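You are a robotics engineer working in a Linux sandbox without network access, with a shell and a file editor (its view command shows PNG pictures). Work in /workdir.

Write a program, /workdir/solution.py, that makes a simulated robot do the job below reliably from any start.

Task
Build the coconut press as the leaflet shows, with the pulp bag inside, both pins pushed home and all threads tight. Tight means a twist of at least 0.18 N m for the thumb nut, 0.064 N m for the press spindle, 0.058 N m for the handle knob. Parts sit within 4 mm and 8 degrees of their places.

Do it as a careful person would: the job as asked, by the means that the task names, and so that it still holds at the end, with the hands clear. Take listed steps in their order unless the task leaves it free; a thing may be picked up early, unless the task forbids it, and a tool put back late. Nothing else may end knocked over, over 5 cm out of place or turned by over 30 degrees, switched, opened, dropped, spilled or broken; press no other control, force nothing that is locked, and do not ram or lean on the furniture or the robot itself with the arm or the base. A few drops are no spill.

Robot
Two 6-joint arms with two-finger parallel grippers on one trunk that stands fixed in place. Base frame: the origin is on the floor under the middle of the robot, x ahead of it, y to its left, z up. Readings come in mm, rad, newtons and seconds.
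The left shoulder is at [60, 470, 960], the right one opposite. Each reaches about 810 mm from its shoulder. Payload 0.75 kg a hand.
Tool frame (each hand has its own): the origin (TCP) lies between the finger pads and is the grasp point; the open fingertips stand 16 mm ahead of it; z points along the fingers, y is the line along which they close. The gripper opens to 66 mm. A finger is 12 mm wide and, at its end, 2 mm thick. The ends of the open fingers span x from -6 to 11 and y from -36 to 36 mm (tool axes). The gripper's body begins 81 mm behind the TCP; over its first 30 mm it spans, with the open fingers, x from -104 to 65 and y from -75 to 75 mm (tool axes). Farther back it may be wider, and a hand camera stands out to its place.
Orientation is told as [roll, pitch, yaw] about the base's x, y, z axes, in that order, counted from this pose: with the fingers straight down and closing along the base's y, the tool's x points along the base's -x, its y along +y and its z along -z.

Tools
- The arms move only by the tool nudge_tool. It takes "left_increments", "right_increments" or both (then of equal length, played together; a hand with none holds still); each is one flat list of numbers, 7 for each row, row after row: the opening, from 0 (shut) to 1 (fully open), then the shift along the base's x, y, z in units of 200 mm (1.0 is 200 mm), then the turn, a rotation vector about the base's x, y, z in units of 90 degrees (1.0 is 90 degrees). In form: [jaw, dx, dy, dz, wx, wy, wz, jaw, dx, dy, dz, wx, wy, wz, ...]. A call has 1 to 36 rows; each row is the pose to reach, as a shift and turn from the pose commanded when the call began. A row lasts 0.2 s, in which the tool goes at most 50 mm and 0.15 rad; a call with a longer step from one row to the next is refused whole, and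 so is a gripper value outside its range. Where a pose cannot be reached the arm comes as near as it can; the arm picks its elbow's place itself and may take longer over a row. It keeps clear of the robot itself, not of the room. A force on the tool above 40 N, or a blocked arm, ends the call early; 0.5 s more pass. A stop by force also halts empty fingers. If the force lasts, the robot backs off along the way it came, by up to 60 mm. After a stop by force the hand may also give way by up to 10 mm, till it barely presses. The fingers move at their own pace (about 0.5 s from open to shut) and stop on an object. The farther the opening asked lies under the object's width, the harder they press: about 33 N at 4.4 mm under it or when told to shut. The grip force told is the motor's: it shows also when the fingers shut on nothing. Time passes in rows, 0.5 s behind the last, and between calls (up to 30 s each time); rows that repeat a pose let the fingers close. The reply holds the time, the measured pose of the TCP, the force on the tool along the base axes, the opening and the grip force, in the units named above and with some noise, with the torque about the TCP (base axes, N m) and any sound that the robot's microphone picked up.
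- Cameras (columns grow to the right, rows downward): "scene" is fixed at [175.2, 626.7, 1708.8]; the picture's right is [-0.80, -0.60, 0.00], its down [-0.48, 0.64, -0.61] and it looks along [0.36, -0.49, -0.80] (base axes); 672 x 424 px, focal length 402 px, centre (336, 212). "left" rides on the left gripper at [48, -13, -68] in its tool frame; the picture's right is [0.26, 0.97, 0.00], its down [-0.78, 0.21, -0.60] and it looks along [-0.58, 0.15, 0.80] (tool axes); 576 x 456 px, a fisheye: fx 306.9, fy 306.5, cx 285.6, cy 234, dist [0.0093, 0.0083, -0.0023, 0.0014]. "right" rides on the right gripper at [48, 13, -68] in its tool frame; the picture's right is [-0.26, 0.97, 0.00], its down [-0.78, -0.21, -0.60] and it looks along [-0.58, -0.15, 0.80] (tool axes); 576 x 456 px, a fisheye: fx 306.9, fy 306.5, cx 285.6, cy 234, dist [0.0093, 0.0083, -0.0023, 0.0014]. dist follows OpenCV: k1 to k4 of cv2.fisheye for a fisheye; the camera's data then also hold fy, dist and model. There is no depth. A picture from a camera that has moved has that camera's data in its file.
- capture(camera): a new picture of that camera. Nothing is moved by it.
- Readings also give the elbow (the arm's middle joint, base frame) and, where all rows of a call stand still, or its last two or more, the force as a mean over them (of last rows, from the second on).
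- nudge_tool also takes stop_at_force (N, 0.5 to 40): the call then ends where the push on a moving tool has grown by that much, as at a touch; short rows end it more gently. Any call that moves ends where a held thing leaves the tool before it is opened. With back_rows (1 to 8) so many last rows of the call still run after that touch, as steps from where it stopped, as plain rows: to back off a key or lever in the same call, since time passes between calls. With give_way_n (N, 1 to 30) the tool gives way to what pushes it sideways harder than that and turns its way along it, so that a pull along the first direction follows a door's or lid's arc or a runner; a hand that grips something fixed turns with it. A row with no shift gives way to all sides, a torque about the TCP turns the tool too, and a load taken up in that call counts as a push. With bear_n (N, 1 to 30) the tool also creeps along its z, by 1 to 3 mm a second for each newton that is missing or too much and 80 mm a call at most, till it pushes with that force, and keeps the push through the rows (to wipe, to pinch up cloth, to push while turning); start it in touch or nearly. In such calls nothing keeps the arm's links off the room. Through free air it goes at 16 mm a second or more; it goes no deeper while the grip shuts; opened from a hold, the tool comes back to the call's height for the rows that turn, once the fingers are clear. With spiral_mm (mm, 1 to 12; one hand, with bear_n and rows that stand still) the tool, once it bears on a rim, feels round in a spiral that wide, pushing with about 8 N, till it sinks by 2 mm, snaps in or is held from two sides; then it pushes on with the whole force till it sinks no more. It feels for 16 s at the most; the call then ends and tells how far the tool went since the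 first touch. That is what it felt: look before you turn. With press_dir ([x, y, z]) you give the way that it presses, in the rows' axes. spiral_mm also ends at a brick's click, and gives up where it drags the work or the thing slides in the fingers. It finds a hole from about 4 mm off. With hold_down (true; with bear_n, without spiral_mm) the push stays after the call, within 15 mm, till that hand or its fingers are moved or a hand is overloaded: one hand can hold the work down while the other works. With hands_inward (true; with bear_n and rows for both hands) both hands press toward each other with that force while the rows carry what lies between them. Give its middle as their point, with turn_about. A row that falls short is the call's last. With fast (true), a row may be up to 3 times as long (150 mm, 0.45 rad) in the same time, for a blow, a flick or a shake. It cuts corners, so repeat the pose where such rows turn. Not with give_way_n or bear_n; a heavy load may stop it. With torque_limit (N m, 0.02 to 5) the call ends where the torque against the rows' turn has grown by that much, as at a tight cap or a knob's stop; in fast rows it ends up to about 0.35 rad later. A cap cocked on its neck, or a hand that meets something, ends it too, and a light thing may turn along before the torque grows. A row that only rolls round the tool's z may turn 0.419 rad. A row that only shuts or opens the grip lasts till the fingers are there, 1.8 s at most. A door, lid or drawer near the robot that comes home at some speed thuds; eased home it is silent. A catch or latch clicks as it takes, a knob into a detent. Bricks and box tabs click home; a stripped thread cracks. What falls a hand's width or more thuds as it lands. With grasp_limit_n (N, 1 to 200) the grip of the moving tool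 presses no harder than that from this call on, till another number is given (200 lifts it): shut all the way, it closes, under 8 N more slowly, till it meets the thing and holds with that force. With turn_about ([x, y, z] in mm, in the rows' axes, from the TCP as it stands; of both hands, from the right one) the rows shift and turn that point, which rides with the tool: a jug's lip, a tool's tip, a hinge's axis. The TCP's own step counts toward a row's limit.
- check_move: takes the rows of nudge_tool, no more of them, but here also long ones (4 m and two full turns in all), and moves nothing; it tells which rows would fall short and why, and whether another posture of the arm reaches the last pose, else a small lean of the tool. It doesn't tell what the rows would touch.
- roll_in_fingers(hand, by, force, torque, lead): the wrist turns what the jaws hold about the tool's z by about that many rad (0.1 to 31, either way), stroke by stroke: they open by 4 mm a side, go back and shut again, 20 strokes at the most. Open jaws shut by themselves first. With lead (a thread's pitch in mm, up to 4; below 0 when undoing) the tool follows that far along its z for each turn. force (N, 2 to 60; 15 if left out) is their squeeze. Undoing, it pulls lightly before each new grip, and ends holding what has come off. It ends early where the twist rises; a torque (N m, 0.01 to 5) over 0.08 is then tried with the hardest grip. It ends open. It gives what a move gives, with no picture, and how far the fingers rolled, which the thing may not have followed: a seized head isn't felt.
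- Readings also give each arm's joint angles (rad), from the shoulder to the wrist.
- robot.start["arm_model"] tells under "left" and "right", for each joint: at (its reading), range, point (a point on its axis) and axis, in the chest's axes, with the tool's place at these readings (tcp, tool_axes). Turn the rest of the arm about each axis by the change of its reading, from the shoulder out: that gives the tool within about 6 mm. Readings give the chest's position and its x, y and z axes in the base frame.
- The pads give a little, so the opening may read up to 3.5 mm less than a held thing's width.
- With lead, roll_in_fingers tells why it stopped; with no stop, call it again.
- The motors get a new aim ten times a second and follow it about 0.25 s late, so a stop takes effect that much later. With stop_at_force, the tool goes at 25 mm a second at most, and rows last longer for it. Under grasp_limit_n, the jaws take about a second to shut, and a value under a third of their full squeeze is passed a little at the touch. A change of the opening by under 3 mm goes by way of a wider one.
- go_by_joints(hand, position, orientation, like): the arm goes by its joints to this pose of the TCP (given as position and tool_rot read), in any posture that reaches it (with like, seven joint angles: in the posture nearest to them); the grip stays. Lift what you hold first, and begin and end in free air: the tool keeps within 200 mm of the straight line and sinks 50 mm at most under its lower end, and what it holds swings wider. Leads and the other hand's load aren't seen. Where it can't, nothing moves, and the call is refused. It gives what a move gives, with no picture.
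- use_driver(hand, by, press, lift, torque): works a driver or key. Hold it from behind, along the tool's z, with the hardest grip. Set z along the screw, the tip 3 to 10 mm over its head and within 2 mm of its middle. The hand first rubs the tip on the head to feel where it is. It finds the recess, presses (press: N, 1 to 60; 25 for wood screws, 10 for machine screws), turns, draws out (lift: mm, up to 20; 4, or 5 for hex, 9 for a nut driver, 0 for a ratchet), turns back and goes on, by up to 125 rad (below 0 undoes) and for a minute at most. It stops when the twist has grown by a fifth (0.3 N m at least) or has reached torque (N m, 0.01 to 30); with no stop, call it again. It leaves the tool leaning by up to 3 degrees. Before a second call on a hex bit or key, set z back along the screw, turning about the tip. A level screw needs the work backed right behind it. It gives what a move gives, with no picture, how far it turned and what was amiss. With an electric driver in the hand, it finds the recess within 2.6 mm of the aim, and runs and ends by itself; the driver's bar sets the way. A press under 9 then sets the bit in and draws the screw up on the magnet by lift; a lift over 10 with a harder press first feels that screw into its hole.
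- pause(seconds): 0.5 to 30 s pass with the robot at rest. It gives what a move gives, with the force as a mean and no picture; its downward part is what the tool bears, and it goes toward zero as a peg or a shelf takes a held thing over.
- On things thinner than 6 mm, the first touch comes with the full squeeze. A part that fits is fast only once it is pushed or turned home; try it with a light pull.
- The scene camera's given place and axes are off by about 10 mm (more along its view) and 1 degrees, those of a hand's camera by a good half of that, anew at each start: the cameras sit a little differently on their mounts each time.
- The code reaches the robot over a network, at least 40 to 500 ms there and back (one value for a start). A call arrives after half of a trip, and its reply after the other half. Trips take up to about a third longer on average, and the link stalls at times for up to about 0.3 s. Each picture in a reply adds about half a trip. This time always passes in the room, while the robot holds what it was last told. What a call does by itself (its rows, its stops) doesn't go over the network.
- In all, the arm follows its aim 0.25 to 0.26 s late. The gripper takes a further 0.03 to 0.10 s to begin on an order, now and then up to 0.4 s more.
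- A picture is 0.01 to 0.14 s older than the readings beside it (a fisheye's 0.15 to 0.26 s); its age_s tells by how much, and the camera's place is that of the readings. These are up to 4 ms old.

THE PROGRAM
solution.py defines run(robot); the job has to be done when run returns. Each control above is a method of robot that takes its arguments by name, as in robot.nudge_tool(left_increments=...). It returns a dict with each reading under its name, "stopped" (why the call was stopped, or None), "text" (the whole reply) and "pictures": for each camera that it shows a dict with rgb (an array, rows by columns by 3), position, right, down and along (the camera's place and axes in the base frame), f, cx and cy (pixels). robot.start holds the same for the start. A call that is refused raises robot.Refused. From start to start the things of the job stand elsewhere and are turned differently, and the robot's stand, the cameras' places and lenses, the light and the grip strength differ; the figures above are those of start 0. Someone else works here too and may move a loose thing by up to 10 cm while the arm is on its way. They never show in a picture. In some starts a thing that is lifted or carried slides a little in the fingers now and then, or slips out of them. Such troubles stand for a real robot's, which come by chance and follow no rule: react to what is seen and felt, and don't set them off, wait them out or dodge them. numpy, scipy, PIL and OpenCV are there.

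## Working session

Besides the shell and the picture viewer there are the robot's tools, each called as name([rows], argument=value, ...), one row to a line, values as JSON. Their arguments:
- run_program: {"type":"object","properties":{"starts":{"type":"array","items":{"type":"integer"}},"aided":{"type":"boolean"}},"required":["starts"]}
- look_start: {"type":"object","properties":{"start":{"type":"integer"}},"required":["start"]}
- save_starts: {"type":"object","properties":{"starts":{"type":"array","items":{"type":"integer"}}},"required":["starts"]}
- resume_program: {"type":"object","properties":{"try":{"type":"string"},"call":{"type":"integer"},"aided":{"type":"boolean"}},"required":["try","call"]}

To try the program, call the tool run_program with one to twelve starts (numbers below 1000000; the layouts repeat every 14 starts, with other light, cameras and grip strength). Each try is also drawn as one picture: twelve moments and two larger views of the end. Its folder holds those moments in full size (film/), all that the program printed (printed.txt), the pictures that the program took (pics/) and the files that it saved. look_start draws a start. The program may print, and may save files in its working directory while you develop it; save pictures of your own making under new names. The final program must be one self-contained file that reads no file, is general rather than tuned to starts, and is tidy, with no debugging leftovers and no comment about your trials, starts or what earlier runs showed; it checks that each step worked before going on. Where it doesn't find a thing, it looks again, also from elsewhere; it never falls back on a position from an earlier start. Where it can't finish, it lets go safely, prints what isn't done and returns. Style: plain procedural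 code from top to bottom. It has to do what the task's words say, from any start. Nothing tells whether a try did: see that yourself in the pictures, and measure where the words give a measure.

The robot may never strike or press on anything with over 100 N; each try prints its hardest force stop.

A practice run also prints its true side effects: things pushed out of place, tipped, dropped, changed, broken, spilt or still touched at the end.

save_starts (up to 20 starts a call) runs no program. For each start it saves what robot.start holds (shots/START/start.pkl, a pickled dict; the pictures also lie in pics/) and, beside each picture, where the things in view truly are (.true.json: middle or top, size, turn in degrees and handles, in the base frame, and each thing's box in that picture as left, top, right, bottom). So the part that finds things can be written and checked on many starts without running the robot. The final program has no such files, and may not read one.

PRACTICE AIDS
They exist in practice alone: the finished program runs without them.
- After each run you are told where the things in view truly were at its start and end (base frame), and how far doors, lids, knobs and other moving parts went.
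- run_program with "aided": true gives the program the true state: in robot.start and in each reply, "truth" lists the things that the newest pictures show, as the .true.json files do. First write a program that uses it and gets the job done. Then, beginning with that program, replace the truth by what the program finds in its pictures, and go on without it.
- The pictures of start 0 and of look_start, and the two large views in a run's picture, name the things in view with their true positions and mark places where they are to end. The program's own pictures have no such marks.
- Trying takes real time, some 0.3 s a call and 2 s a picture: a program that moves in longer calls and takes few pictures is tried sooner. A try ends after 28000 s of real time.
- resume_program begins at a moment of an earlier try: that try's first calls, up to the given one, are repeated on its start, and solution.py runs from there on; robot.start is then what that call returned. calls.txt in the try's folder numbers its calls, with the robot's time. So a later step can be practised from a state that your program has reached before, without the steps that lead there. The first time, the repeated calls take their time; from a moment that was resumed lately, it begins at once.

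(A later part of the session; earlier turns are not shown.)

```bash
cd /workdir; cat src/i_build.py
```

```text
# ---------------------------------------------------------------- the steps of the leaflet

def seats(name):
    """The poses at which a part is in its place; threaded parts are only set on their threads there."""
    kind, base = name.split()[0], levelled(pose('base'), pose('base')[2, 3])
    column = 'column ' + name[-1]
    socket = base @ shift((*SOCKETS[int((name[-1] == '1') == RIG['swapped'])], 0))
    if kind == 'bar':
        tops = [at(pose(n), (0, 0, 175)) for n in ('column 1', 'column 2')]
        return [shift((*np.mean(tops, axis=0)[:2], base[2, 3] + 159.3)) @ turn(2, np.arctan2(*np.subtract(*tops)[1::-1]))]
    if kind == 'handle':
        return [shift(at(pose('spindle'), (0, 0, 73.5)) - 12 * UP) @ turn(2, yaw_of(pose('spindle')) + a) for a in (0, np.pi / 2)]
    return [{'column': lambda: socket @ shift(20.3 * UP),
             'pin': lambda: socket @ shift((0, 22, 45.8)) @ turn(0, np.pi / 2),
             'cup': lambda: base @ shift((*CUP_RING, 10)),
             'sieve': lambda: shift(at(pose('cup'), 20 * UP)),
             'pan': lambda: base @ shift((*MIDDLE, 63)),
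             'dish': lambda: base @ shift((*MIDDLE, 64.8)),
             'barrel': lambda: base @ shift((*MIDDLE, 68.6)),
             'bag': lambda: shift((*at(pose('barrel'), 50 * UP)[:2], base[2, 3] + 68.6)),
             'disc': lambda: shift((*at(pose('barrel'), 60 * UP)[:2], base[2, 3] + 109)),
             'washer': lambda: shift(at(pose(column), 175 * UP) - 18 * UP),
             'nut': lambda: shift(at(pose(column), 177 * UP)),
             'spindle': lambda: shift(at(pose('bar'), 16 * UP)),
             'knob': lambda: shift(at(pose('spindle'), 83 * UP))}[kind]()]


# For each kind: how far it slides into its place, and the parts by which it is guided there.
FITS = {'column': (39, ['base']), 'pin': (37, ['base']), 'cup': (3, ['base']), 'sieve': (10, ['cup']), 'pan': (8, ['base']),
        'dish': (17, ['base']), 'barrel': (23, ['base']), 'bag': (70, ['barrel']), 'disc': (30, ['barrel']),
        'bar': (40, ['column 1', 'column 2']), 'washer': (22, ['column #']), 'nut': (2, ['column #']),
        'spindle': (2, ['bar']), 'handle': (24, ['spindle']), 'knob': (2, ['spindle'])}
ORDER = ['column 1', 'column 2', 'pin 1', 'pin 2', 'cup', 'sieve', 'pan', 'dish', 'barrel', 'bag', 'disc', 'bar',
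         'washer 1', 'washer 2', 'nut 1', 'nut 2', 'spindle', 'handle', 'knob']


def set_down(h, place):
    name = held(h)
    goal = hover(h, lambda: [place], 0, [])
    slide_in(h, goal, 2, 3)
    let_go(h, ARM[h]['width'] + 1)


def carry(name, h, grasp, width, place):
    pick(h, name, grasp, width)
    set_down(h, place)


def move_aside(name, keep_out=()):
    """Put a part down at another free place."""
    options = [(*best_grasp(name, pose(name), [place], 20 * UP), place) for place in free_spots(name, keep_out)]
    cost, *plan = min(options, key=lambda option: option[0], default=[np.inf])
    if not np.isfinite(cost):
        raise Failed('the %s cannot be moved aside' % name)
    note('clear', name)  #DEV
    carry(name, *plan)


def plan_drag():
    """The best shift of the base toward the robot, between the boards; the lane it needs; the parts that lie in it."""
    T = pose('base')
    plate = apply(T, oblong(112, 99, 0, n=(30, 30))[:, :3])
    outlines = {name: apply(pose(name), shape_of(name)['edges'][:, :3]) for name in PART if not PART[name]['lost']}
    sides = outlines['rack'][:, 1].max() + 15 - plate[:, 1].min(), outlines['board'][:, 1].min() - 15 - plate[:, 1].max()
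    options = []
    for way in [np.zeros(3)] + [np.array([x, y, 0]) for x in np.arange(table_front() + 18 - plate[:, 0].min(), -15, 8)
                                for y in np.linspace(*sides, 6)]:
        lane = [shift(share * way) @ T for share in (0.3, 0.65, 1, 1 - 8 / min(way[0], -1))]
        blocking = [name for name in ORDER if name in outlines and way.any()
                    and distance(apply(inv(lane), outlines[name]), [box(112, 99, 0, 99)]).min() < 6]
        far = norm(at(lane[2], (*MIDDLE, 220)) - SHOULDER['right'])
        options.append((np.exp((far - 540) / 50) + len(blocking) + 0.3 * way.any(), way, lane, blocking))
    return min(options, key=lambda option: option[0])[1:]


def drag_socket(socket, way):
    """Take one socket of the base in the fingers and pull it; the soft arm must be urged well beyond the goal."""
    poses, widths, own = grasps('base')
    own[np.abs(at(poses[0], PAD)[:, 0] - socket[0]) > 50] = np.inf
    costs = np.array([own + grasp_costs(h, 'base', pose('base'), way)[0] for h in HANDS])
    if not np.isfinite(costs.min()):
        return False
    h, grasp, width = HANDS[costs.min(1).argmin()], poses[0, costs.min(0).argmin()], widths[0]
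    park(OTHER[h])
    reach_for(h, 'base', grasp, width, 2)
    set_jaw(h, 0)
    goal = tool(h)[:3, 3] + way
    for urge in (12, 18, 23, 28, 33):
        left = goal - tool(h)[:3, 3]
        note('  drag', left)  #DEV
        if left @ way > 5 * norm(way) and ARM[h]['width'] > width - 6:
            glide(h, shift(left * (1 + urge / norm(left))) @ tool(h), 6, True)
    let_go(h, width + 8)
    locate('base')
    return True


def draw_base_near():
    """Walk the base toward the robot by its sockets, after moving aside what lies in its way."""
    way, lane, blocking = plan_drag()
    for name in blocking:
        move_aside(name, [('base', T) for T in lane])
    sockets = np.c_[SOCKETS, (0, 0)]
    goals = apply(pose('base'), sockets) + way
    for _ in range(4):
        ways = goals - apply(pose('base'), sockets)
        if ways[:, 0].mean() > -14:
            return
        for k in np.argsort(ways[:, 0] + 0.3 * goals[:, 0]):
            if drag_socket(SOCKETS[k], ways[k] * min(1, (55 + abs(ways[k, 0] - ways[1 - k, 0])) / norm(ways[k]))):
                break


def draw_by_end(name, end):
    """Pull one end of a long part that lies too far for a grasp toward the robot, with the shut fingertips on it."""
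    local = ((95, 0, 18) if name == 'bar' else (50, 0, 12)) * np.array([end, 1, 1])
    h = min(HANDS, key=lambda h: norm(at(pose(name), local) - SHOULDER[h]))
    way = (SHOULDER[h] - at(pose(name), local)) * (1, 1, 0)
    way *= 55 / norm(way)
    heading, tilt = np.array(np.meshgrid(ROUND, ANY_TILT)).reshape(2, -1) * DEG
    poses = tool_pose((0, 0, 0), heading, tilt) @ shift(-np.c_[3 - 4 * np.sign(-tilt), 0 * tilt, 16 + 0 * tilt])
    cost = sum(effort(h, shift(at(pose(name), local) + step) @ poses, 0, (name,)) for step in (-5 * UP, 25 * UP)) + tilt ** 2
    cost += strain(h, shift(at(pose(name), local) + way) @ poses)
    if not np.isfinite(cost.min()):
        return
    park(OTHER[h])
    set_jaw(h, 40)
    travel(h, shift(at(pose(name), local) + 25 * UP) @ poses[cost.argmin()])
    if spot(sight(h), name, 2, 5):
        T = shift(at(pose(name), local)) @ poses[cost.argmin()]
        set_jaw(h, 0)
        glide(h, shift(2 * UP) @ T, 5)
        steps = [share * way - 11 * UP for share in np.linspace(0, 1, 12)] + [way, way + 15 * UP, way + 40 * UP]
        send(h, inverse(h, shift(steps[:1] + steps) @ T)[0])
    locate(name)


def glance(point, count):
    """Pictures of a place from several sides, each steadied on the big things."""
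    pics = []
    for _ in range(count):
        pics.append(look_at(point, 190, [h for h in HANDS if not held(h)], pics))
        for name in ('fingers', 'rack', 'board', 'base'):
            observe(pics[-1], name, 0.55)
    return pics


def locate(name):
    """Find a part again: first round where it was, then all over the table."""
    near = np.r_[pose(name)[:2, 3], TABLE + 20]
    for whole_table in (False, True):
        pics = survey() if whole_table else glance(near, 4)
        review(pics, ['rack', 'board', 'base'] if whole_table else [])
        score, T = search(pics, name, rests_of(name, True), 5, None if whole_table else near)
        note('LOCATE', name, whole_table, score, T[:3, 3], T[2, 2])  #DEV
        if score > (0.33 if whole_table else 0.42):
            if name == 'base':
                change = levelled(T, TABLE) @ inv(pose(name))
                for part in [PART[name]] + [part for part in PART.values() if part['built']]:
                    part.update(T=change @ part['T'], doubt=False)
                slacken(name, 3)
                review(pics, ['rack', 'board', 'base'])
            else:
                put(name, T, LOOSE)
            return
    PART[name]['lost'] = name != 'base'
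    raise Failed('the %s was not found' % name)


def pair_up(kind):
    """Of two like parts, let the one farther left go to the socket farther left."""
    one, two = kind + ' 1', kind + ' 2'
    if (pose(one) - pose(two))[1, 3] * (seats('column 1')[0] - seats('column 2')[0])[1, 3] < 0:
        PART[one], PART[two] = PART[two], PART[one]


def plan_fetch(name):
    """The cheapest way to get the part into a hand that can put it in its place: cost, function and arguments."""
    kind, goals = name.split()[0], seats(name)
    lift = goals[0][:3, 2] * (FITS[kind][0] + 20)
    watch = 'base' if FITS[kind][1] == ['base'] else None
    cost, h, grasp, width = best_grasp(name, pose(name), goals, lift, watch)
    plans = [(cost, pick, (h, name, grasp, width))]
    if cost > 7 and kind not in ('bag', 'washer', 'nut', 'knob'):
        cost, *plan = plan_hand_over(name, goals, lift, watch)
        plans.append((cost + 1, hand_over, (name, *plan)))
    if cost > 7 and kind not in ('column', 'pin', 'spindle'):
        for place in free_spots(name):
            first, second = best_grasp(name, pose(name), [place], 20 * UP), best_grasp(name, place, goals, lift, watch)
            plans.append((max(first[0], second[0]) + 2 + 0.1 * second[0], carry, (name, *first[1:], place)))
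    return min(plans, key=lambda plan: plan[0])


def clear_the_way(name):
    """Move aside the loose part that keeps the hands most from this one, or from its place."""
    places = [pose(name), seats(name)[0]]
    loose = [other for other in ORDER if other != name and not PART[other]['built'] and not PART[other]['lost']]
    loose = sorted(loose, key=lambda other: min(norm((pose(other) - T)[:2, 3]) for T in places) - 2 * shape_of(other)['radius'])[:4]
    for other in loose:
        PART[other]['lost'] = True
        cost = plan_fetch(name)[0]
        if cost < 12:
            break
    for each in loose:
        PART[each]['lost'] = False
    if loose and cost < 12:
        move_aside(other, [('unknown', shift((*T[:2, 3], TABLE))) for T in places + [pose(other)]])


def fetch(name):
    """Get the part into a hand that can put it in its place."""
    for end in np.copysign(1, -pose(name)[0, 0]) * np.array([1, -1, 1, -1]):
        if name in ('bar', 'handle') and best_grasp(name, pose(name), [pose(name)], UP)[0] > 12:
            draw_by_end(name, end)
    for _ in range(3):
        cost, action, arguments = plan_fetch(name)
        if cost > 15:
            clear_the_way(name)
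            cost, action, arguments = plan_fetch(name)
        note('PLAN', name, cost, action.__name__)  #DEV
        if np.isfinite(cost):
            action(*arguments)
        if PART[name]['holder']:
            return PART[name]['holder']
    raise Failed('no hand can take the %s to its place' % name)


def misfit(name):
    """How far a part is from its place: sideways, along its axis, and by the angle of its axis."""
    off = inv(seats(name)[0]) @ pose(name)
    return norm(off[:2, 3]), off[2, 3], np.arccos(min(off[2, 2], 1))


def inspect(h, name):
    """Look at a part that the hand has just let go of, from elsewhere if need be."""
    if not spot(sight(h), name, 1.5, 4) and not spot(glance(pose(name)[:3, 3], 1)[0], name, 2, 4):
        PART[name]['doubt'] = True
        raise Failed('the %s is not seen where it was put' % name)


def install(name):
    kind = name.split()[0]
    depth, guides = FITS[kind]
    h = PART[name]['holder'] or fetch(name)
    goal = hover(h, lambda: seats(name), depth, [guide.replace('#', name[-1]) for guide in guides])
    try:
        slide_in(h, goal, 3, 2.5)
    except Failed:
        glide(h, shift((depth + 15 - offset(h, goal)[2]) * goal[:3, 2]) @ tool(h), 5, True)
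        raise
    let_go(h, ARM[h]['width'] + 1)
    inspect(h, name)
    aside, along, angle = misfit(name)
    note('PLACED', name, aside, along, angle / DEG)  #DEV
    PART[name]['built'] = True


def recover():
    """After a failure: empty hands open and rise."""
    for h in HANDS:
        if not held(h) and tool(h)[2, 3] < 1020:
            set_jaw(h, max(ARM[h]['width'] + 8, 30))
            glide(h, backed(tool(h), 25), 5, True)


def persist(step, *arguments):
    """Do a step; after a failure, look again for what is in doubt and try anew."""
    for attempt in range(5):
        try:
            if attempt:
                recover()
            for name, part in list(PART.items()):
                if (part['doubt'] and not part['lost']) or (part['lost'] and name in arguments):
                    locate(name)
            return step(*arguments)
        except Failed as trouble:
            note('FAILED', trouble)  #DEV
            last = trouble
    raise last


def prepare():
    take_stock(calibrate(), BY_SIZE)
    note('STOCK', {n: int(100 * PART[n]['score']) for n in BY_SIZE if PART[n]['score'] < 0.45})  #DEV
    RIG['swapped'] = bool(pose('base')[0, 0] > 0)


def run(robot):
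    start_up(robot)
    try:
        prepare()
        persist(draw_base_near)
        for name in ORDER:
            if name.endswith('1'):
                pair_up(name[:-2])
            persist(install, name)
    except Failed as trouble:
        print('Stopped: %s. Not done: %s.' % (trouble, ', '.join(n for n in ORDER if not PART.get(n, {}).get('built'))))
```

```bash
cd /workdir; cat src/c_see.py src/d_find.py
```

```text
# ---------------------------------------------------------------- what is known, and how pictures improve it

def put(name, T, spread, holder=None):
    """Note a part's pose (in the tool's frame if a hand holds it) and how unsure it is."""
    if name not in PART:
        count = len(FILTER['x'])
        FILTER.update(x=np.pad(FILTER['x'], (0, 6)), cov=np.pad(FILTER['cov'], (0, 6)))
        PART[name] = dict(slot=np.arange(count, count + 6), built=False)
    part = PART[name]
    part.update(T=T, holder=holder, lost=False, doubt=False)
    FILTER['cov'][part['slot']] = FILTER['cov'][:, part['slot']] = 0
    loosen(name, spread)


def loosen(name, spread, pivot=None):
    part = PART[name]
    root = np.diag(spread) if pivot is None else lever(part['T'][:3, 3] - pivot) * spread
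    FILTER['cov'][np.ix_(part['slot'], part['slot'])] += root @ root.T


def pose(name):
    part = PART[name]
    return tool(part['holder']) @ part['T'] if part['holder'] else part['T']


def shape_of(name):
    return SHAPES[name.split()[0]]


def camera_mount(h, error):
    along = np.array([-0.5765, -0.153 * SIDE[h], 0.8027])
    right = np.array([-0.256 * SIDE[h], 0.9666, 0])
    T = shift((47.7, 12.6 * SIDE[h], -68.1))
    T[:3, :3] = Rotation.from_matrix(np.c_[right, np.cross(along, right), along]).as_matrix()
    return twisted(T, error)


def pixels(pic, points):
    """Where points of the room lie in a fisheye picture."""
    X = (points - pic['camera'][:3, 3]) @ pic['camera'][:3, :3]
    r = np.hypot(X[..., 0], X[..., 1]) + 1e-9
    angle = np.arctan2(r, X[..., 2])
    scale = angle * np.polyval([*pic['dist'][::-1], 1], angle * angle) / r
    return X[..., :2] * scale[..., None] * (pic['f'], pic['fy']) + (pic['cx'], pic['cy'])


def place_camera(pic):
    h = pic['hand']
    pic['tool'] = forward(h, pic['read'] + joint_error(h))
    pic['camera'] = pic['tool'] @ camera_mount(h, FILTER['x'][ARM[h]['slot'][:6]])


def attend(pic):
    """Turn to a picture: the joints' play is forgotten as far as the arm has moved since the last one."""
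    arm = ARM[pic['hand']]
    slot = arm['slot'][12:]
    keep = 0.85 * np.exp(-norm(pic['read'] - arm['seen_from']) / 0.5)
    FILTER['x'][slot] *= keep
    FILTER['cov'][slot] *= keep
    FILTER['cov'][:, slot] *= keep
    FILTER['cov'][slot, slot] += (1 - keep ** 2) * JOINT_PLAY ** 2
    arm['seen_from'] = pic['read']
    place_camera(pic)
    clear = np.zeros(pic['rgb'].shape[:2], np.uint8)
    cv2.circle(clear, (int(pic['cx']), int(pic['cy'])), 315, 1, -1)
    clear[:4] = clear[-4:] = clear[:, :4] = clear[:, -4:] = 0
    sections = [(16, -2, 8, 0, 2), (-10, -11, 13.2, 2, 13.3), (-36, -21, 19, 5, 24), (-42, -24, 25, 6, 27),
                (-50, -26, 27, 7, 29), (-58, -22, 22, 7, 29), (-70, -18, 18, 7, 29)]
    for s in (-1, 1):
        for pair in zip(sections, sections[1:]):
            corners = [(x, s * (pic['width'] / 2 + y), z) for z, *size in pair for x in size[:2]
                       for y in np.linspace(*size[2:], 4)]
            hull = cv2.convexHull(pixels(pic, apply(pic['tool'], np.array(corners))).round().astype(np.int32))
            cv2.fillConvexPoly(clear, hull, 0)
    pic['clear'] = cv2.erode(clear, np.ones((7, 7), np.uint8)) > 0


def balanced(rgb, gain):
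    """The picture without its colour cast; what is overexposed stays white."""
    return np.minimum(cv2.transform(rgb, np.diag(gain)), np.uint8(255 * min(gain.min(), 1)))


def snap(h):
    """A new picture from a hand's camera."""
    pic = dict(RIG['robot'].capture(camera=h)['pictures'][h])
    T = shift(pic['position'])
    T[:3, :3] = Rotation.from_matrix(np.c_[pic['right'], pic['down'], pic['along']]).as_matrix()
    pic.update(hand=h, width=ARM[h]['width'], read=inverse(h, T @ inv(camera_mount(h, np.zeros(6))))[0],
               rgb=balanced(cv2.GaussianBlur(np.asarray(pic['rgb'], np.uint8), (0, 0), 0.6), ARM[h]['gain']))
    ARM[h]['read'] = pic['read']
    attend(pic)
    return pic


def shade(points, eye, solids):
    """Which points the solids hide from the eye."""
    ray = eye - points
    ray = np.where(np.abs(ray) < 1e-9, 1e-9, ray)
    hidden = np.zeros(len(points), bool)

    def slab(axis, low, high):
        return np.sort([(low - points[:, axis]) / ray[:, axis], (high - points[:, axis]) / ray[:, axis]], axis=0)

    def cylinder(centre, radius):
        start = points[:, :2] - centre
        a, b = (ray[:, :2] ** 2).sum(1), (start * ray[:, :2]).sum(1)
        root = np.sqrt(np.maximum(b * b - a * ((start ** 2).sum(1) - radius ** 2), 0))
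        return np.array([-b - root, root - b]) / a

    skin = 0.25
    for is_round, x, y, a, b, z0, z1 in solids:
        spans = [cylinder((x, y), b - skin)] if is_round else [slab(0, x - a + skin, x + a - skin),
                                                               slab(1, y - b + skin, y + b - skin)]
        spans = np.array(spans + [slab(2, z0 + skin, z1 - skin)])
        enter, leave = spans[:, 0].max(0, initial=0), spans[:, 1].min(0, initial=1)
        hit = leave > enter
        if is_round and a:
            bore = cylinder((x, y), a + skin)
            hit &= (enter < bore[0]) | (leave > bore[1])
        hidden |= hit
    return hidden


def in_sight(pic, name, T, local):
    """For points of a part: their places in the room and in the picture, and whether they can be seen."""
    eye, points = pic['camera'][:3, 3], apply(T, local)
    uv = pixels(pic, points)
    if name == 'fingers':
        return points, uv, np.all((uv > 8) & (uv < np.array(pic['clear'].shape[::-1]) - 8), axis=1)
    seen = sample(pic['clear'], uv)
    others = [(other, pose(other)) for other, part in PART.items() if other != name and not part['lost']]
    for other, U in [(name, T)] + others:
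        if not seen.any():
            break
        sight, off = T[:3, 3] - eye, U[:3, 3] - eye
        apart = norm(off - sight * np.clip(off @ sight / (sight @ sight), 0, 1))
        if apart < shape_of(other)['radius'] + shape_of(name)['radius']:
            start = points[seen] if other == name else points[seen] + (eye - points[seen]) * 0.015
            seen[seen] = ~shade(apply(inv(U), start), at(inv(U), eye), shape_of(other)['solids'])
    return points, uv, seen


def sample(image, uv):
    return image[np.clip(uv[..., 1] + 0.5, 0, image.shape[0] - 1).astype(np.int32),
                 np.clip(uv[..., 0] + 0.5, 0, image.shape[1] - 1).astype(np.int32)]


def expected_edges(pic, name, T):
    """Visible edge samples: pixel, normal, pixel shift per twist of the part, and distance from the camera."""
    edges = finger_edges(pic['width']) if name == 'fingers' else shape_of(name)['edges']
    along, radius = edges[:, 3:6], edges[:, 6:]
    toward = at(inv(T), pic['camera'][:3, 3]) - edges[:, :3]
    toward -= along * (toward * along).sum(1, keepdims=True)
    far = norm(toward, axis=1, keepdims=True) + 1e-9
    sine = np.minimum(np.abs(radius) / far, 1)
    local = edges[:, :3] + (np.abs(radius) * sine * toward + radius * np.sqrt(1 - sine ** 2) * np.cross(along, toward)) / far
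    points, uv, seen = in_sight(pic, name, T, local)
    points, uv = points[seen], uv[seen]
    slope = np.stack([pixels(pic, points + 0.01 * axis) - uv for axis in np.eye(3)], -1) / 0.01
    tangent = np.einsum('nij,nj->ni', slope, along[seen] @ T[:3, :3].T)
    normal = tangent[:, ::-1] * (-1, 1) / (norm(tangent, axis=1, keepdims=True) + 1e-12)
    slope = np.concatenate([slope, np.cross((points - T[:3, 3])[:, None], slope)], -1)
    return uv, normal, slope, norm(points - pic['camera'][:3, 3], axis=1)


def grain(pic):
    """Edge direction at every pixel, as cosine and sine of twice its angle, scaled by how clear the edge is."""
    if 'grain' not in pic:
        image = cv2.GaussianBlur(np.log(pic['rgb'].astype(np.float32) + 25), (0, 0), 0.6)
        image = cv2.transform(image, 2 * np.eye(3) - 0.4)
        gx, gy = cv2.Sobel(image, -1, 1, 0, scale=1 / 8), cv2.Sobel(image, -1, 0, 1, scale=1 / 8)
        xx, xy, yy = [cv2.transform(a * b, np.ones((1, 3))) for a, b in ((gx, gx), (gx, gy), (gy, gy))]
        size = np.sqrt(xx + yy)
        field = cv2.merge([xx - yy, 2 * xy]) / (size * (size + 0.05) + 1e-9)[..., None]
        pic['grain'] = (127 * cv2.GaussianBlur(field, (0, 0), 1.2)).astype(np.int8)
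    return pic['grain']


def best_twist(pics, views, cov):
    """The twist, among all that are likely, that lays the edge samples best on the pictures' edges."""
    stride = sum(len(view[0]) for view in views) // 200 + 1
    views = [[column[::stride] for column in view] for view in views]
    root = np.linalg.cholesky(cov + 1e-12 * np.eye(6))
    across = np.vstack([np.einsum('na,nak->nk', normal, slope) for _, normal, slope, _ in views]) @ root
    _, size, axes = np.linalg.svd(across / np.sqrt(len(across)), full_matrices=False)
    step = 1.5
    while np.prod(2 * (2.8 * size // step) + 1) > 40000:
        step *= 1.1
    ticks = [np.arange(-n, n + 1) * step / (s + 1e-9) for s, n in zip(size, 2.8 * size // step)]
    grid = np.stack(np.meshgrid(*ticks), -1).reshape(-1, 6)
    grid = grid[(grid ** 2).sum(1) < 13]
    twists = (grid @ axes @ root.T).astype(np.float32)
    score = 0
    for pic, (uv, normal, slope, _) in zip(pics, views):
        moved = (twists @ slope.reshape(-1, 6).T.astype(np.float32)).reshape(len(twists), -1, 2) + np.float32(uv)
        wanted = np.c_[normal[:, 0] ** 2 - normal[:, 1] ** 2, 2 * normal.prod(1)].astype(np.float32)
        score = score + sample(grain(pic), moved).reshape(len(twists), -1) @ wanted.ravel()
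    return twists[np.argmax(score * (1 - 0.01 * (grid ** 2).sum(1)))].astype(float)


def edge_offsets(pic, uv, normal, window):
    """How far along each normal the nearest clear edge lies, and how clear it is (0 to 1)."""
    steps = np.arange(-int(2.5 * window) - 1, int(2.5 * window) + 1.1, 0.5)
    colour = 0
    for aside in (-1.5, 0, 1.5):
        grid = np.float32((uv + aside * normal[:, ::-1] * (-1, 1))[:, None] + steps[:, None] * normal[:, None])
        colour = colour + cv2.remap(pic['rgb'], grid, None, cv2.INTER_CUBIC, borderMode=cv2.BORDER_REPLICATE) / 3
    change = norm(colour[:, 2:] - colour[:, :-2], axis=2) / (colour.mean((1, 2))[:, None] + 25)
    before, here, after = change[:, :-2], change[:, 1:-1], change[:, 2:]
    peak = (here >= before) & (here > after) & (here > 0.02)
    offset = steps[2:-2] + 0.25 * peak * (before - after) / np.minimum(before - 2 * here + after, -1e-9)
    clarity = peak * here / (here + 0.06)
    best = np.arange(len(uv)), np.argmax(clarity * np.exp(-0.3 * (offset / window) ** 2), axis=1)
    return offset[best], clarity[best]


def fit(pics, name, T, cov):
    """Fit a part's edges to pictures. Gives its pose, the information on it, and the share of edges that matched."""
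    def look_at(U):
        pairs = [(pic, expected_edges(pic, name, U)) for pic in pics]
        return [pair for pair in pairs if len(pair[1][0]) >= 10]

    pairs = look_at(T)
    if not pairs:
        return T, None, 0.
    twist, prior = best_twist(*zip(*pairs), cov), inv(cov + 1e-12 * np.eye(6))
    for window in (3, 1.8, 1.2, 1):
        pairs = look_at(twisted(T, twist))
        if not pairs:
            return T, None, 0.
        columns = [(np.einsum('na,nak->nk', normal, slope), *edge_offsets(pic, uv, normal, window), far)
                   for pic, (uv, normal, slope, far) in pairs]
        rows, offset, clarity, far = [np.concatenate(column) for column in zip(*columns)]
        noise = np.hypot(0.6 * window, 50 / far)
        step = np.zeros(6)
        for _ in range(4):
            weight = 0.15 * clarity / (noise ** 2 + (offset - rows @ step) ** 2)
            information = rows.T @ (rows * weight[:, None])
            step = np.linalg.solve(information + prior, rows.T @ (weight * offset) - prior @ twist)
        twist = twist + step
    match = np.mean(np.minimum(2 * clarity, 1) * (np.abs(offset - rows @ step) < 1.4 * noise))
    return twisted(T, twist), information, match


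def observe(pic, name, least=0.45, hint=None):
    """Correct the part's pose and the arms' errors by the newest picture. Tells whether the part was seen."""
    h, cov = pic['hand'], FILTER['cov']
    holder = h if name == 'fingers' else PART[name]['holder']
    q = {h: pic['read'] + joint_error(h), OTHER[h]: joints(OTHER[h])}
    carrier = forward(holder, q[holder]) if holder else np.eye(4)
    T = carrier if name == 'fingers' else carrier @ PART[name]['T']
    J = np.zeros((6, len(cov)))
    J[:, ARM[h]['slot'][:6]] = -lever(T[:3, 3] - pic['camera'][:3, 3]) @ np.kron(np.eye(2), pic['tool'][:3, :3])
    J[:, ARM[h]['slot'][6:]] = -np.tile(jacobian(h, q[h], T[:3, 3]), 2)
    if holder:
        J[:, ARM[holder]['slot'][6:]] += np.tile(jacobian(holder, q[holder], T[:3, 3]), 2)
    if name != 'fingers':
        J[:, PART[name]['slot']] = np.kron(np.eye(2), carrier[:3, :3])
    expected = J @ cov @ J.T + np.diag(np.repeat([0.1, 0.0005], 3) ** 2)
    found, information, match = fit([pic], name, T if hint is None else pic['camera'] @ hint, expected)
    twist = twist_between(T, found)
    surprise = twist @ np.linalg.solve(expected, twist)
    note('  saw', name, match, 'chi %.0f' % surprise, twist[:3], twist[3:] / DEG, seen=(pic, name, found, match))  #DEV
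    if match < least or surprise > 50:
        return False
    gain = cov @ J.T @ inv(expected)
    change = gain @ twist
    cov -= gain @ (expected - inv(inv(expected) + information)) @ gain.T
    FILTER['cov'] = (cov + cov.T) / 2
    FILTER['x'][:36] += change[:36]
    for part in PART.values():
        part['T'] = twisted(part['T'], change[part['slot']])
    place_camera(pic)
    return True


# ---------------------------------------------------------------- finding things

CELL = 2.
MAP = np.stack(np.meshgrid(np.arange(200, 900, CELL), np.arange(-680, 640, CELL), indexing='ij'), -1)


def likeness(rgb, colour):
    """How well pixels fit a colour, from 0 to 1."""
    light = np.log(rgb.astype(np.float32) + 8)
    red, blue, bright = light[..., 0] - light[..., 1], light[..., 2] - light[..., 1], rgb.max(-1) / 255
    limits = {'wood': lambda: (red - 0.02, 0.4 - red, -0.16 - blue, bright - 0.3),
              'green': lambda: (-0.25 - red, -0.03 - blue),
              'red': lambda: (red - 0.4, red + blue - 0.15),
              'brass': lambda: (red + 0.1, 0.6 - red, np.maximum(-0.1 - blue - 2.4 * red, -0.68 - blue), -0.2 - blue),
              'steel': lambda: (red + 0.07, 0.14 - red, blue + 0.2, bright - 0.25),
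              'white': lambda: (red + 0.07, 0.1 - red, blue + 0.15, bright - 0.65),
              'black': lambda: (red + 0.15, 0.2 - red, blue + 0.2, 0.36 - bright)}[colour]()
    return np.clip(0.5 + np.min(limits, axis=0) / 0.08, 0, 1)


def ground(xy):
    """Height of the table, or of the board that lies there."""
    height = np.full(xy.shape[:-1], TABLE)
    for name in {'rack', 'board'} & set(PART):
        local = (xy - pose(name)[:2, 3]) @ pose(name)[:2, :2]
        height[np.all(np.abs(local) < (160, 140), axis=-1)] += 10
    return height


def plan_view(pics, height, layer):
    """The mean, over the pictures, of a layer of each, laid out on the map at the given heights."""
    points = np.dstack([MAP, np.broadcast_to(height, MAP.shape[:2])])
    total, count = np.zeros(MAP.shape[:2] + (3,), np.float32), np.zeros(MAP.shape[:2], np.float32)
    for pic in pics:
        eye = pic['camera'][:3, 3]
        span = 1.1 * (eye[2] - np.mean(height))
        near = tuple(slice(*np.searchsorted(ticks, (c - span, c + span))) for ticks, c in zip((MAP[:, 0, 0], MAP[0, :, 1]), eye))
        if min(points[near].shape[:2]) > 2:
            uv = np.float32(pixels(pic, points[near]))
            weight = sample(pic['clear'], uv) * np.maximum(1 - (norm(MAP[near] - eye[:2], axis=-1) / span) ** 2, 0)
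            total[near] += weight[..., None] * layer(cv2.remap(pic['rgb'], uv, None, cv2.INTER_LINEAR))
            count[near] += weight
    return total / (count[..., None] + 0.15)


def edges_and_colour(rgb, colour):
    image = cv2.transform(np.log(rgb.astype(np.float32) + 25), 2 * np.eye(3) - 0.4)
    gx, gy = cv2.Sobel(image, -1, 0, 1, scale=1 / 8), cv2.Sobel(image, -1, 1, 0, scale=1 / 8)
    xx, xy, yy = [cv2.transform(a * b, np.ones((1, 3))) for a, b in ((gx, gx), (gx, gy), (gy, gy))]
    size = xx + yy + 0.008
    return cv2.merge([(xx - yy) / size, 2 * xy / size, np.float32(likeness(rgb, colour))])


def surround(name, T, margin):
    """Points that lie round the part's outline as seen from above."""
    edges = shape_of(name)['edges']
    ways = ring(1, 0, n=36)[:, :3]
    points = apply(T, edges[:, :3])
    corners = points[(points @ ways.T).argmax(0)] + margin * ways
    length = np.r_[0, np.cumsum(norm((np.roll(corners, -1, 0) - corners)[:, :2], axis=1))]
    return np.transpose([np.interp(np.arange(32) * length[-1] / 32, length, np.r_[c, c[0]]) for c in corners.T])


def guesses(pics, name, rest, count, allowed=True):
    """The poses at which the plan view looks most like the part as it rests."""
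    form = shape_of(name)
    floor = cv2.blur(ground(MAP), (9, 9))
    level = form['level'] if np.allclose(rest, np.eye(4)) else 1.3 * rest[2, 3]
    view = plan_view(pics, floor + level, lambda rgb: edges_and_colour(rgb, form['colour']))
    view = cv2.split(cv2.GaussianBlur(view, (0, 0), 0.8))
    half = int(form['radius'] / CELL) + 4
    x, y, wide, high = cv2.boundingRect(np.uint8(allowed & (cv2.blur(view[2], (3, 3)) > 0.25)))
    near = np.s_[max(y - half, 0):y + high + half, max(x - half, 0):x + wide + half]
    view, floor, allowed = [layer[near] for layer in view], floor[near], np.broadcast_to(allowed, floor.shape)[near]
    best, best_yaw = np.zeros(floor.shape), np.zeros(floor.shape)
    for yaw in np.arange(0, max(180 * form['turns'], 1) if rest[2, 2] > 0.99 else 360, 3 if half > 50 else 8) * DEG:
        T = turn(2, yaw) @ rest
        along = form['edges'][:, 3:6] @ T[:3, :3].T
        points = apply(T, form['edges'][:, :3]) + form['edges'][:, 6:] * np.cross(along, UP)
        use = (np.abs(points[:, 2] - level) < 7) & (np.abs(along[:, 2]) < 0.9)
        along, paint, outside = along[use], apply(T, form['paint']), surround(name, T, 7)
        scores = []
        for layer, where, values in zip(view + view[2:], (points[use], points[use], paint, outside),
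                                        (along[:, 1] ** 2 - along[:, 0] ** 2, -2 * along[:, 0] * along[:, 1], 1, 1)):
            kernel = np.zeros((2 * half + 1,) * 2, np.float32)
            np.add.at(kernel, tuple(np.round(where[:, :2] / CELL + half).astype(int).T), values / len(where))
            scores.append(cv2.filter2D(layer, -1, kernel, borderType=cv2.BORDER_CONSTANT))
        score = allowed * (scores[0] + scores[1] + 0.08) * (np.maximum(scores[2] - 0.8 * scores[3], 0) + 0.08)
        best_yaw[score > best] = yaw
        best = np.maximum(best, score)
    out = []
    for _ in range(count):
        i, j = np.unravel_index(best.argmax(), best.shape)
        out.append(shift((*MAP[near][i, j], floor[i, j])) @ turn(2, best_yaw[i, j]) @ rest)
        cv2.circle(best, (int(j), int(i)), max(half // 4, 5), 0, -1)
    return out


def colour_fit(pics, name, T):
    """How well the pictures show the part's colour on it, and not round it."""
    form, means = shape_of(name), []
    for local in (form['paint'], apply(inv(T), surround(name, T, 4))):
        values = [likeness(sample(pic['rgb'], uv[seen]), form['colour'])
                  for pic in pics for _, uv, seen in [in_sight(pic, name, T, local)]]
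        means.append(np.concatenate(values).sum() / (sum(map(len, values)) + 1))
    return means[0] - 0.5 * means[1]


def judge(pics, name, T):
    """Fit a guess to the best of the pictures. Gives a score from 0 to 1 and the pose."""
    def worth(pic):
        uv, _, _, far = expected_edges(pic, name, T)
        return np.sum(1 / far)

    pics = sorted(pics, key=worth)[-4:]
    lean = min(5 / shape_of(name)['radius'] + 0.02, 0.2)
    axes = np.kron(np.eye(2), T[:3, :3])
    cov = axes @ np.diag([2.5, 2.5, 3, 0.14 if name in ('bar', 'handle') else lean, lean, 0.05]) ** 2 @ axes.T
    results = []
    for scale in (1, 0.6):
        T, _, match = fit(pics, name, T, cov * scale)
        points = apply(T, shape_of(name)['edges'][:, :3])
        sunk = np.max(ground(points[:, :2]) - points[:, 2])
        results.append((match * (0.4 + 0.6 * colour_fit(pics, name, T)) - 0.02 * max(sunk - 11, -sunk - 25, 0), T))
    return max(results, key=lambda result: result[0])


def is_taken(name, points):
    """Which points lie in or right over another part that lies about."""
    taken = np.zeros(points.shape[:-1], bool)
    for other, part in PART.items():
        if other not in (name, 'rack', 'board') and not part['lost'] and not part['holder'] and not (name == 'base' and part['built']):
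            solids = shape_of(other)['solids'].copy()
            solids[solids[:, 0] == 1, 3] = 0
            taken |= distance(apply(inv(part['T']), points), solids + (0, 0, 0, 0, 0, -10, 10)) < 1
    return taken


def search(pics, name, rests, count=5, near=None):
    """The best score and pose of a part, among the ways it may rest."""
    floor = np.dstack([MAP, ground(MAP) + 6])
    allowed = ~is_taken(name, floor) & (MAP[..., 0] > pose('rack')[0, 3] - 210)
    if 'leaflet' in PART:
        local = apply(inv(pose('leaflet')), floor)
        allowed &= (local[..., 0] < -8) | (np.abs(local[..., 1]) > 215 + local[..., 0])
    if near is not None:
        allowed &= norm(MAP - near[:2], axis=-1) < 130
    poses = [T for rest in rests for T in guesses(pics, name, rest, count, allowed)]
    if name.startswith('column'):
        poses += [pose('rack') @ shift((RACK[0], RACK[1] + y, 10)) @ turn(2, yaw) for y in (0, -70) for yaw in (0, np.pi / 2)]
    results = [judge(pics, name, T) for T in poses]
    middle = shape_of(name)['paint'].mean(0)
    results = [(score * ~is_taken(name, at(T, middle)[None])[0], T) for score, T in results]
    note('search', name, [(round(float(s), 2), *np.int32(T[:3, 3]).tolist()) for s, T in results])  #DEV
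    return max(results, key=lambda result: result[0])
```

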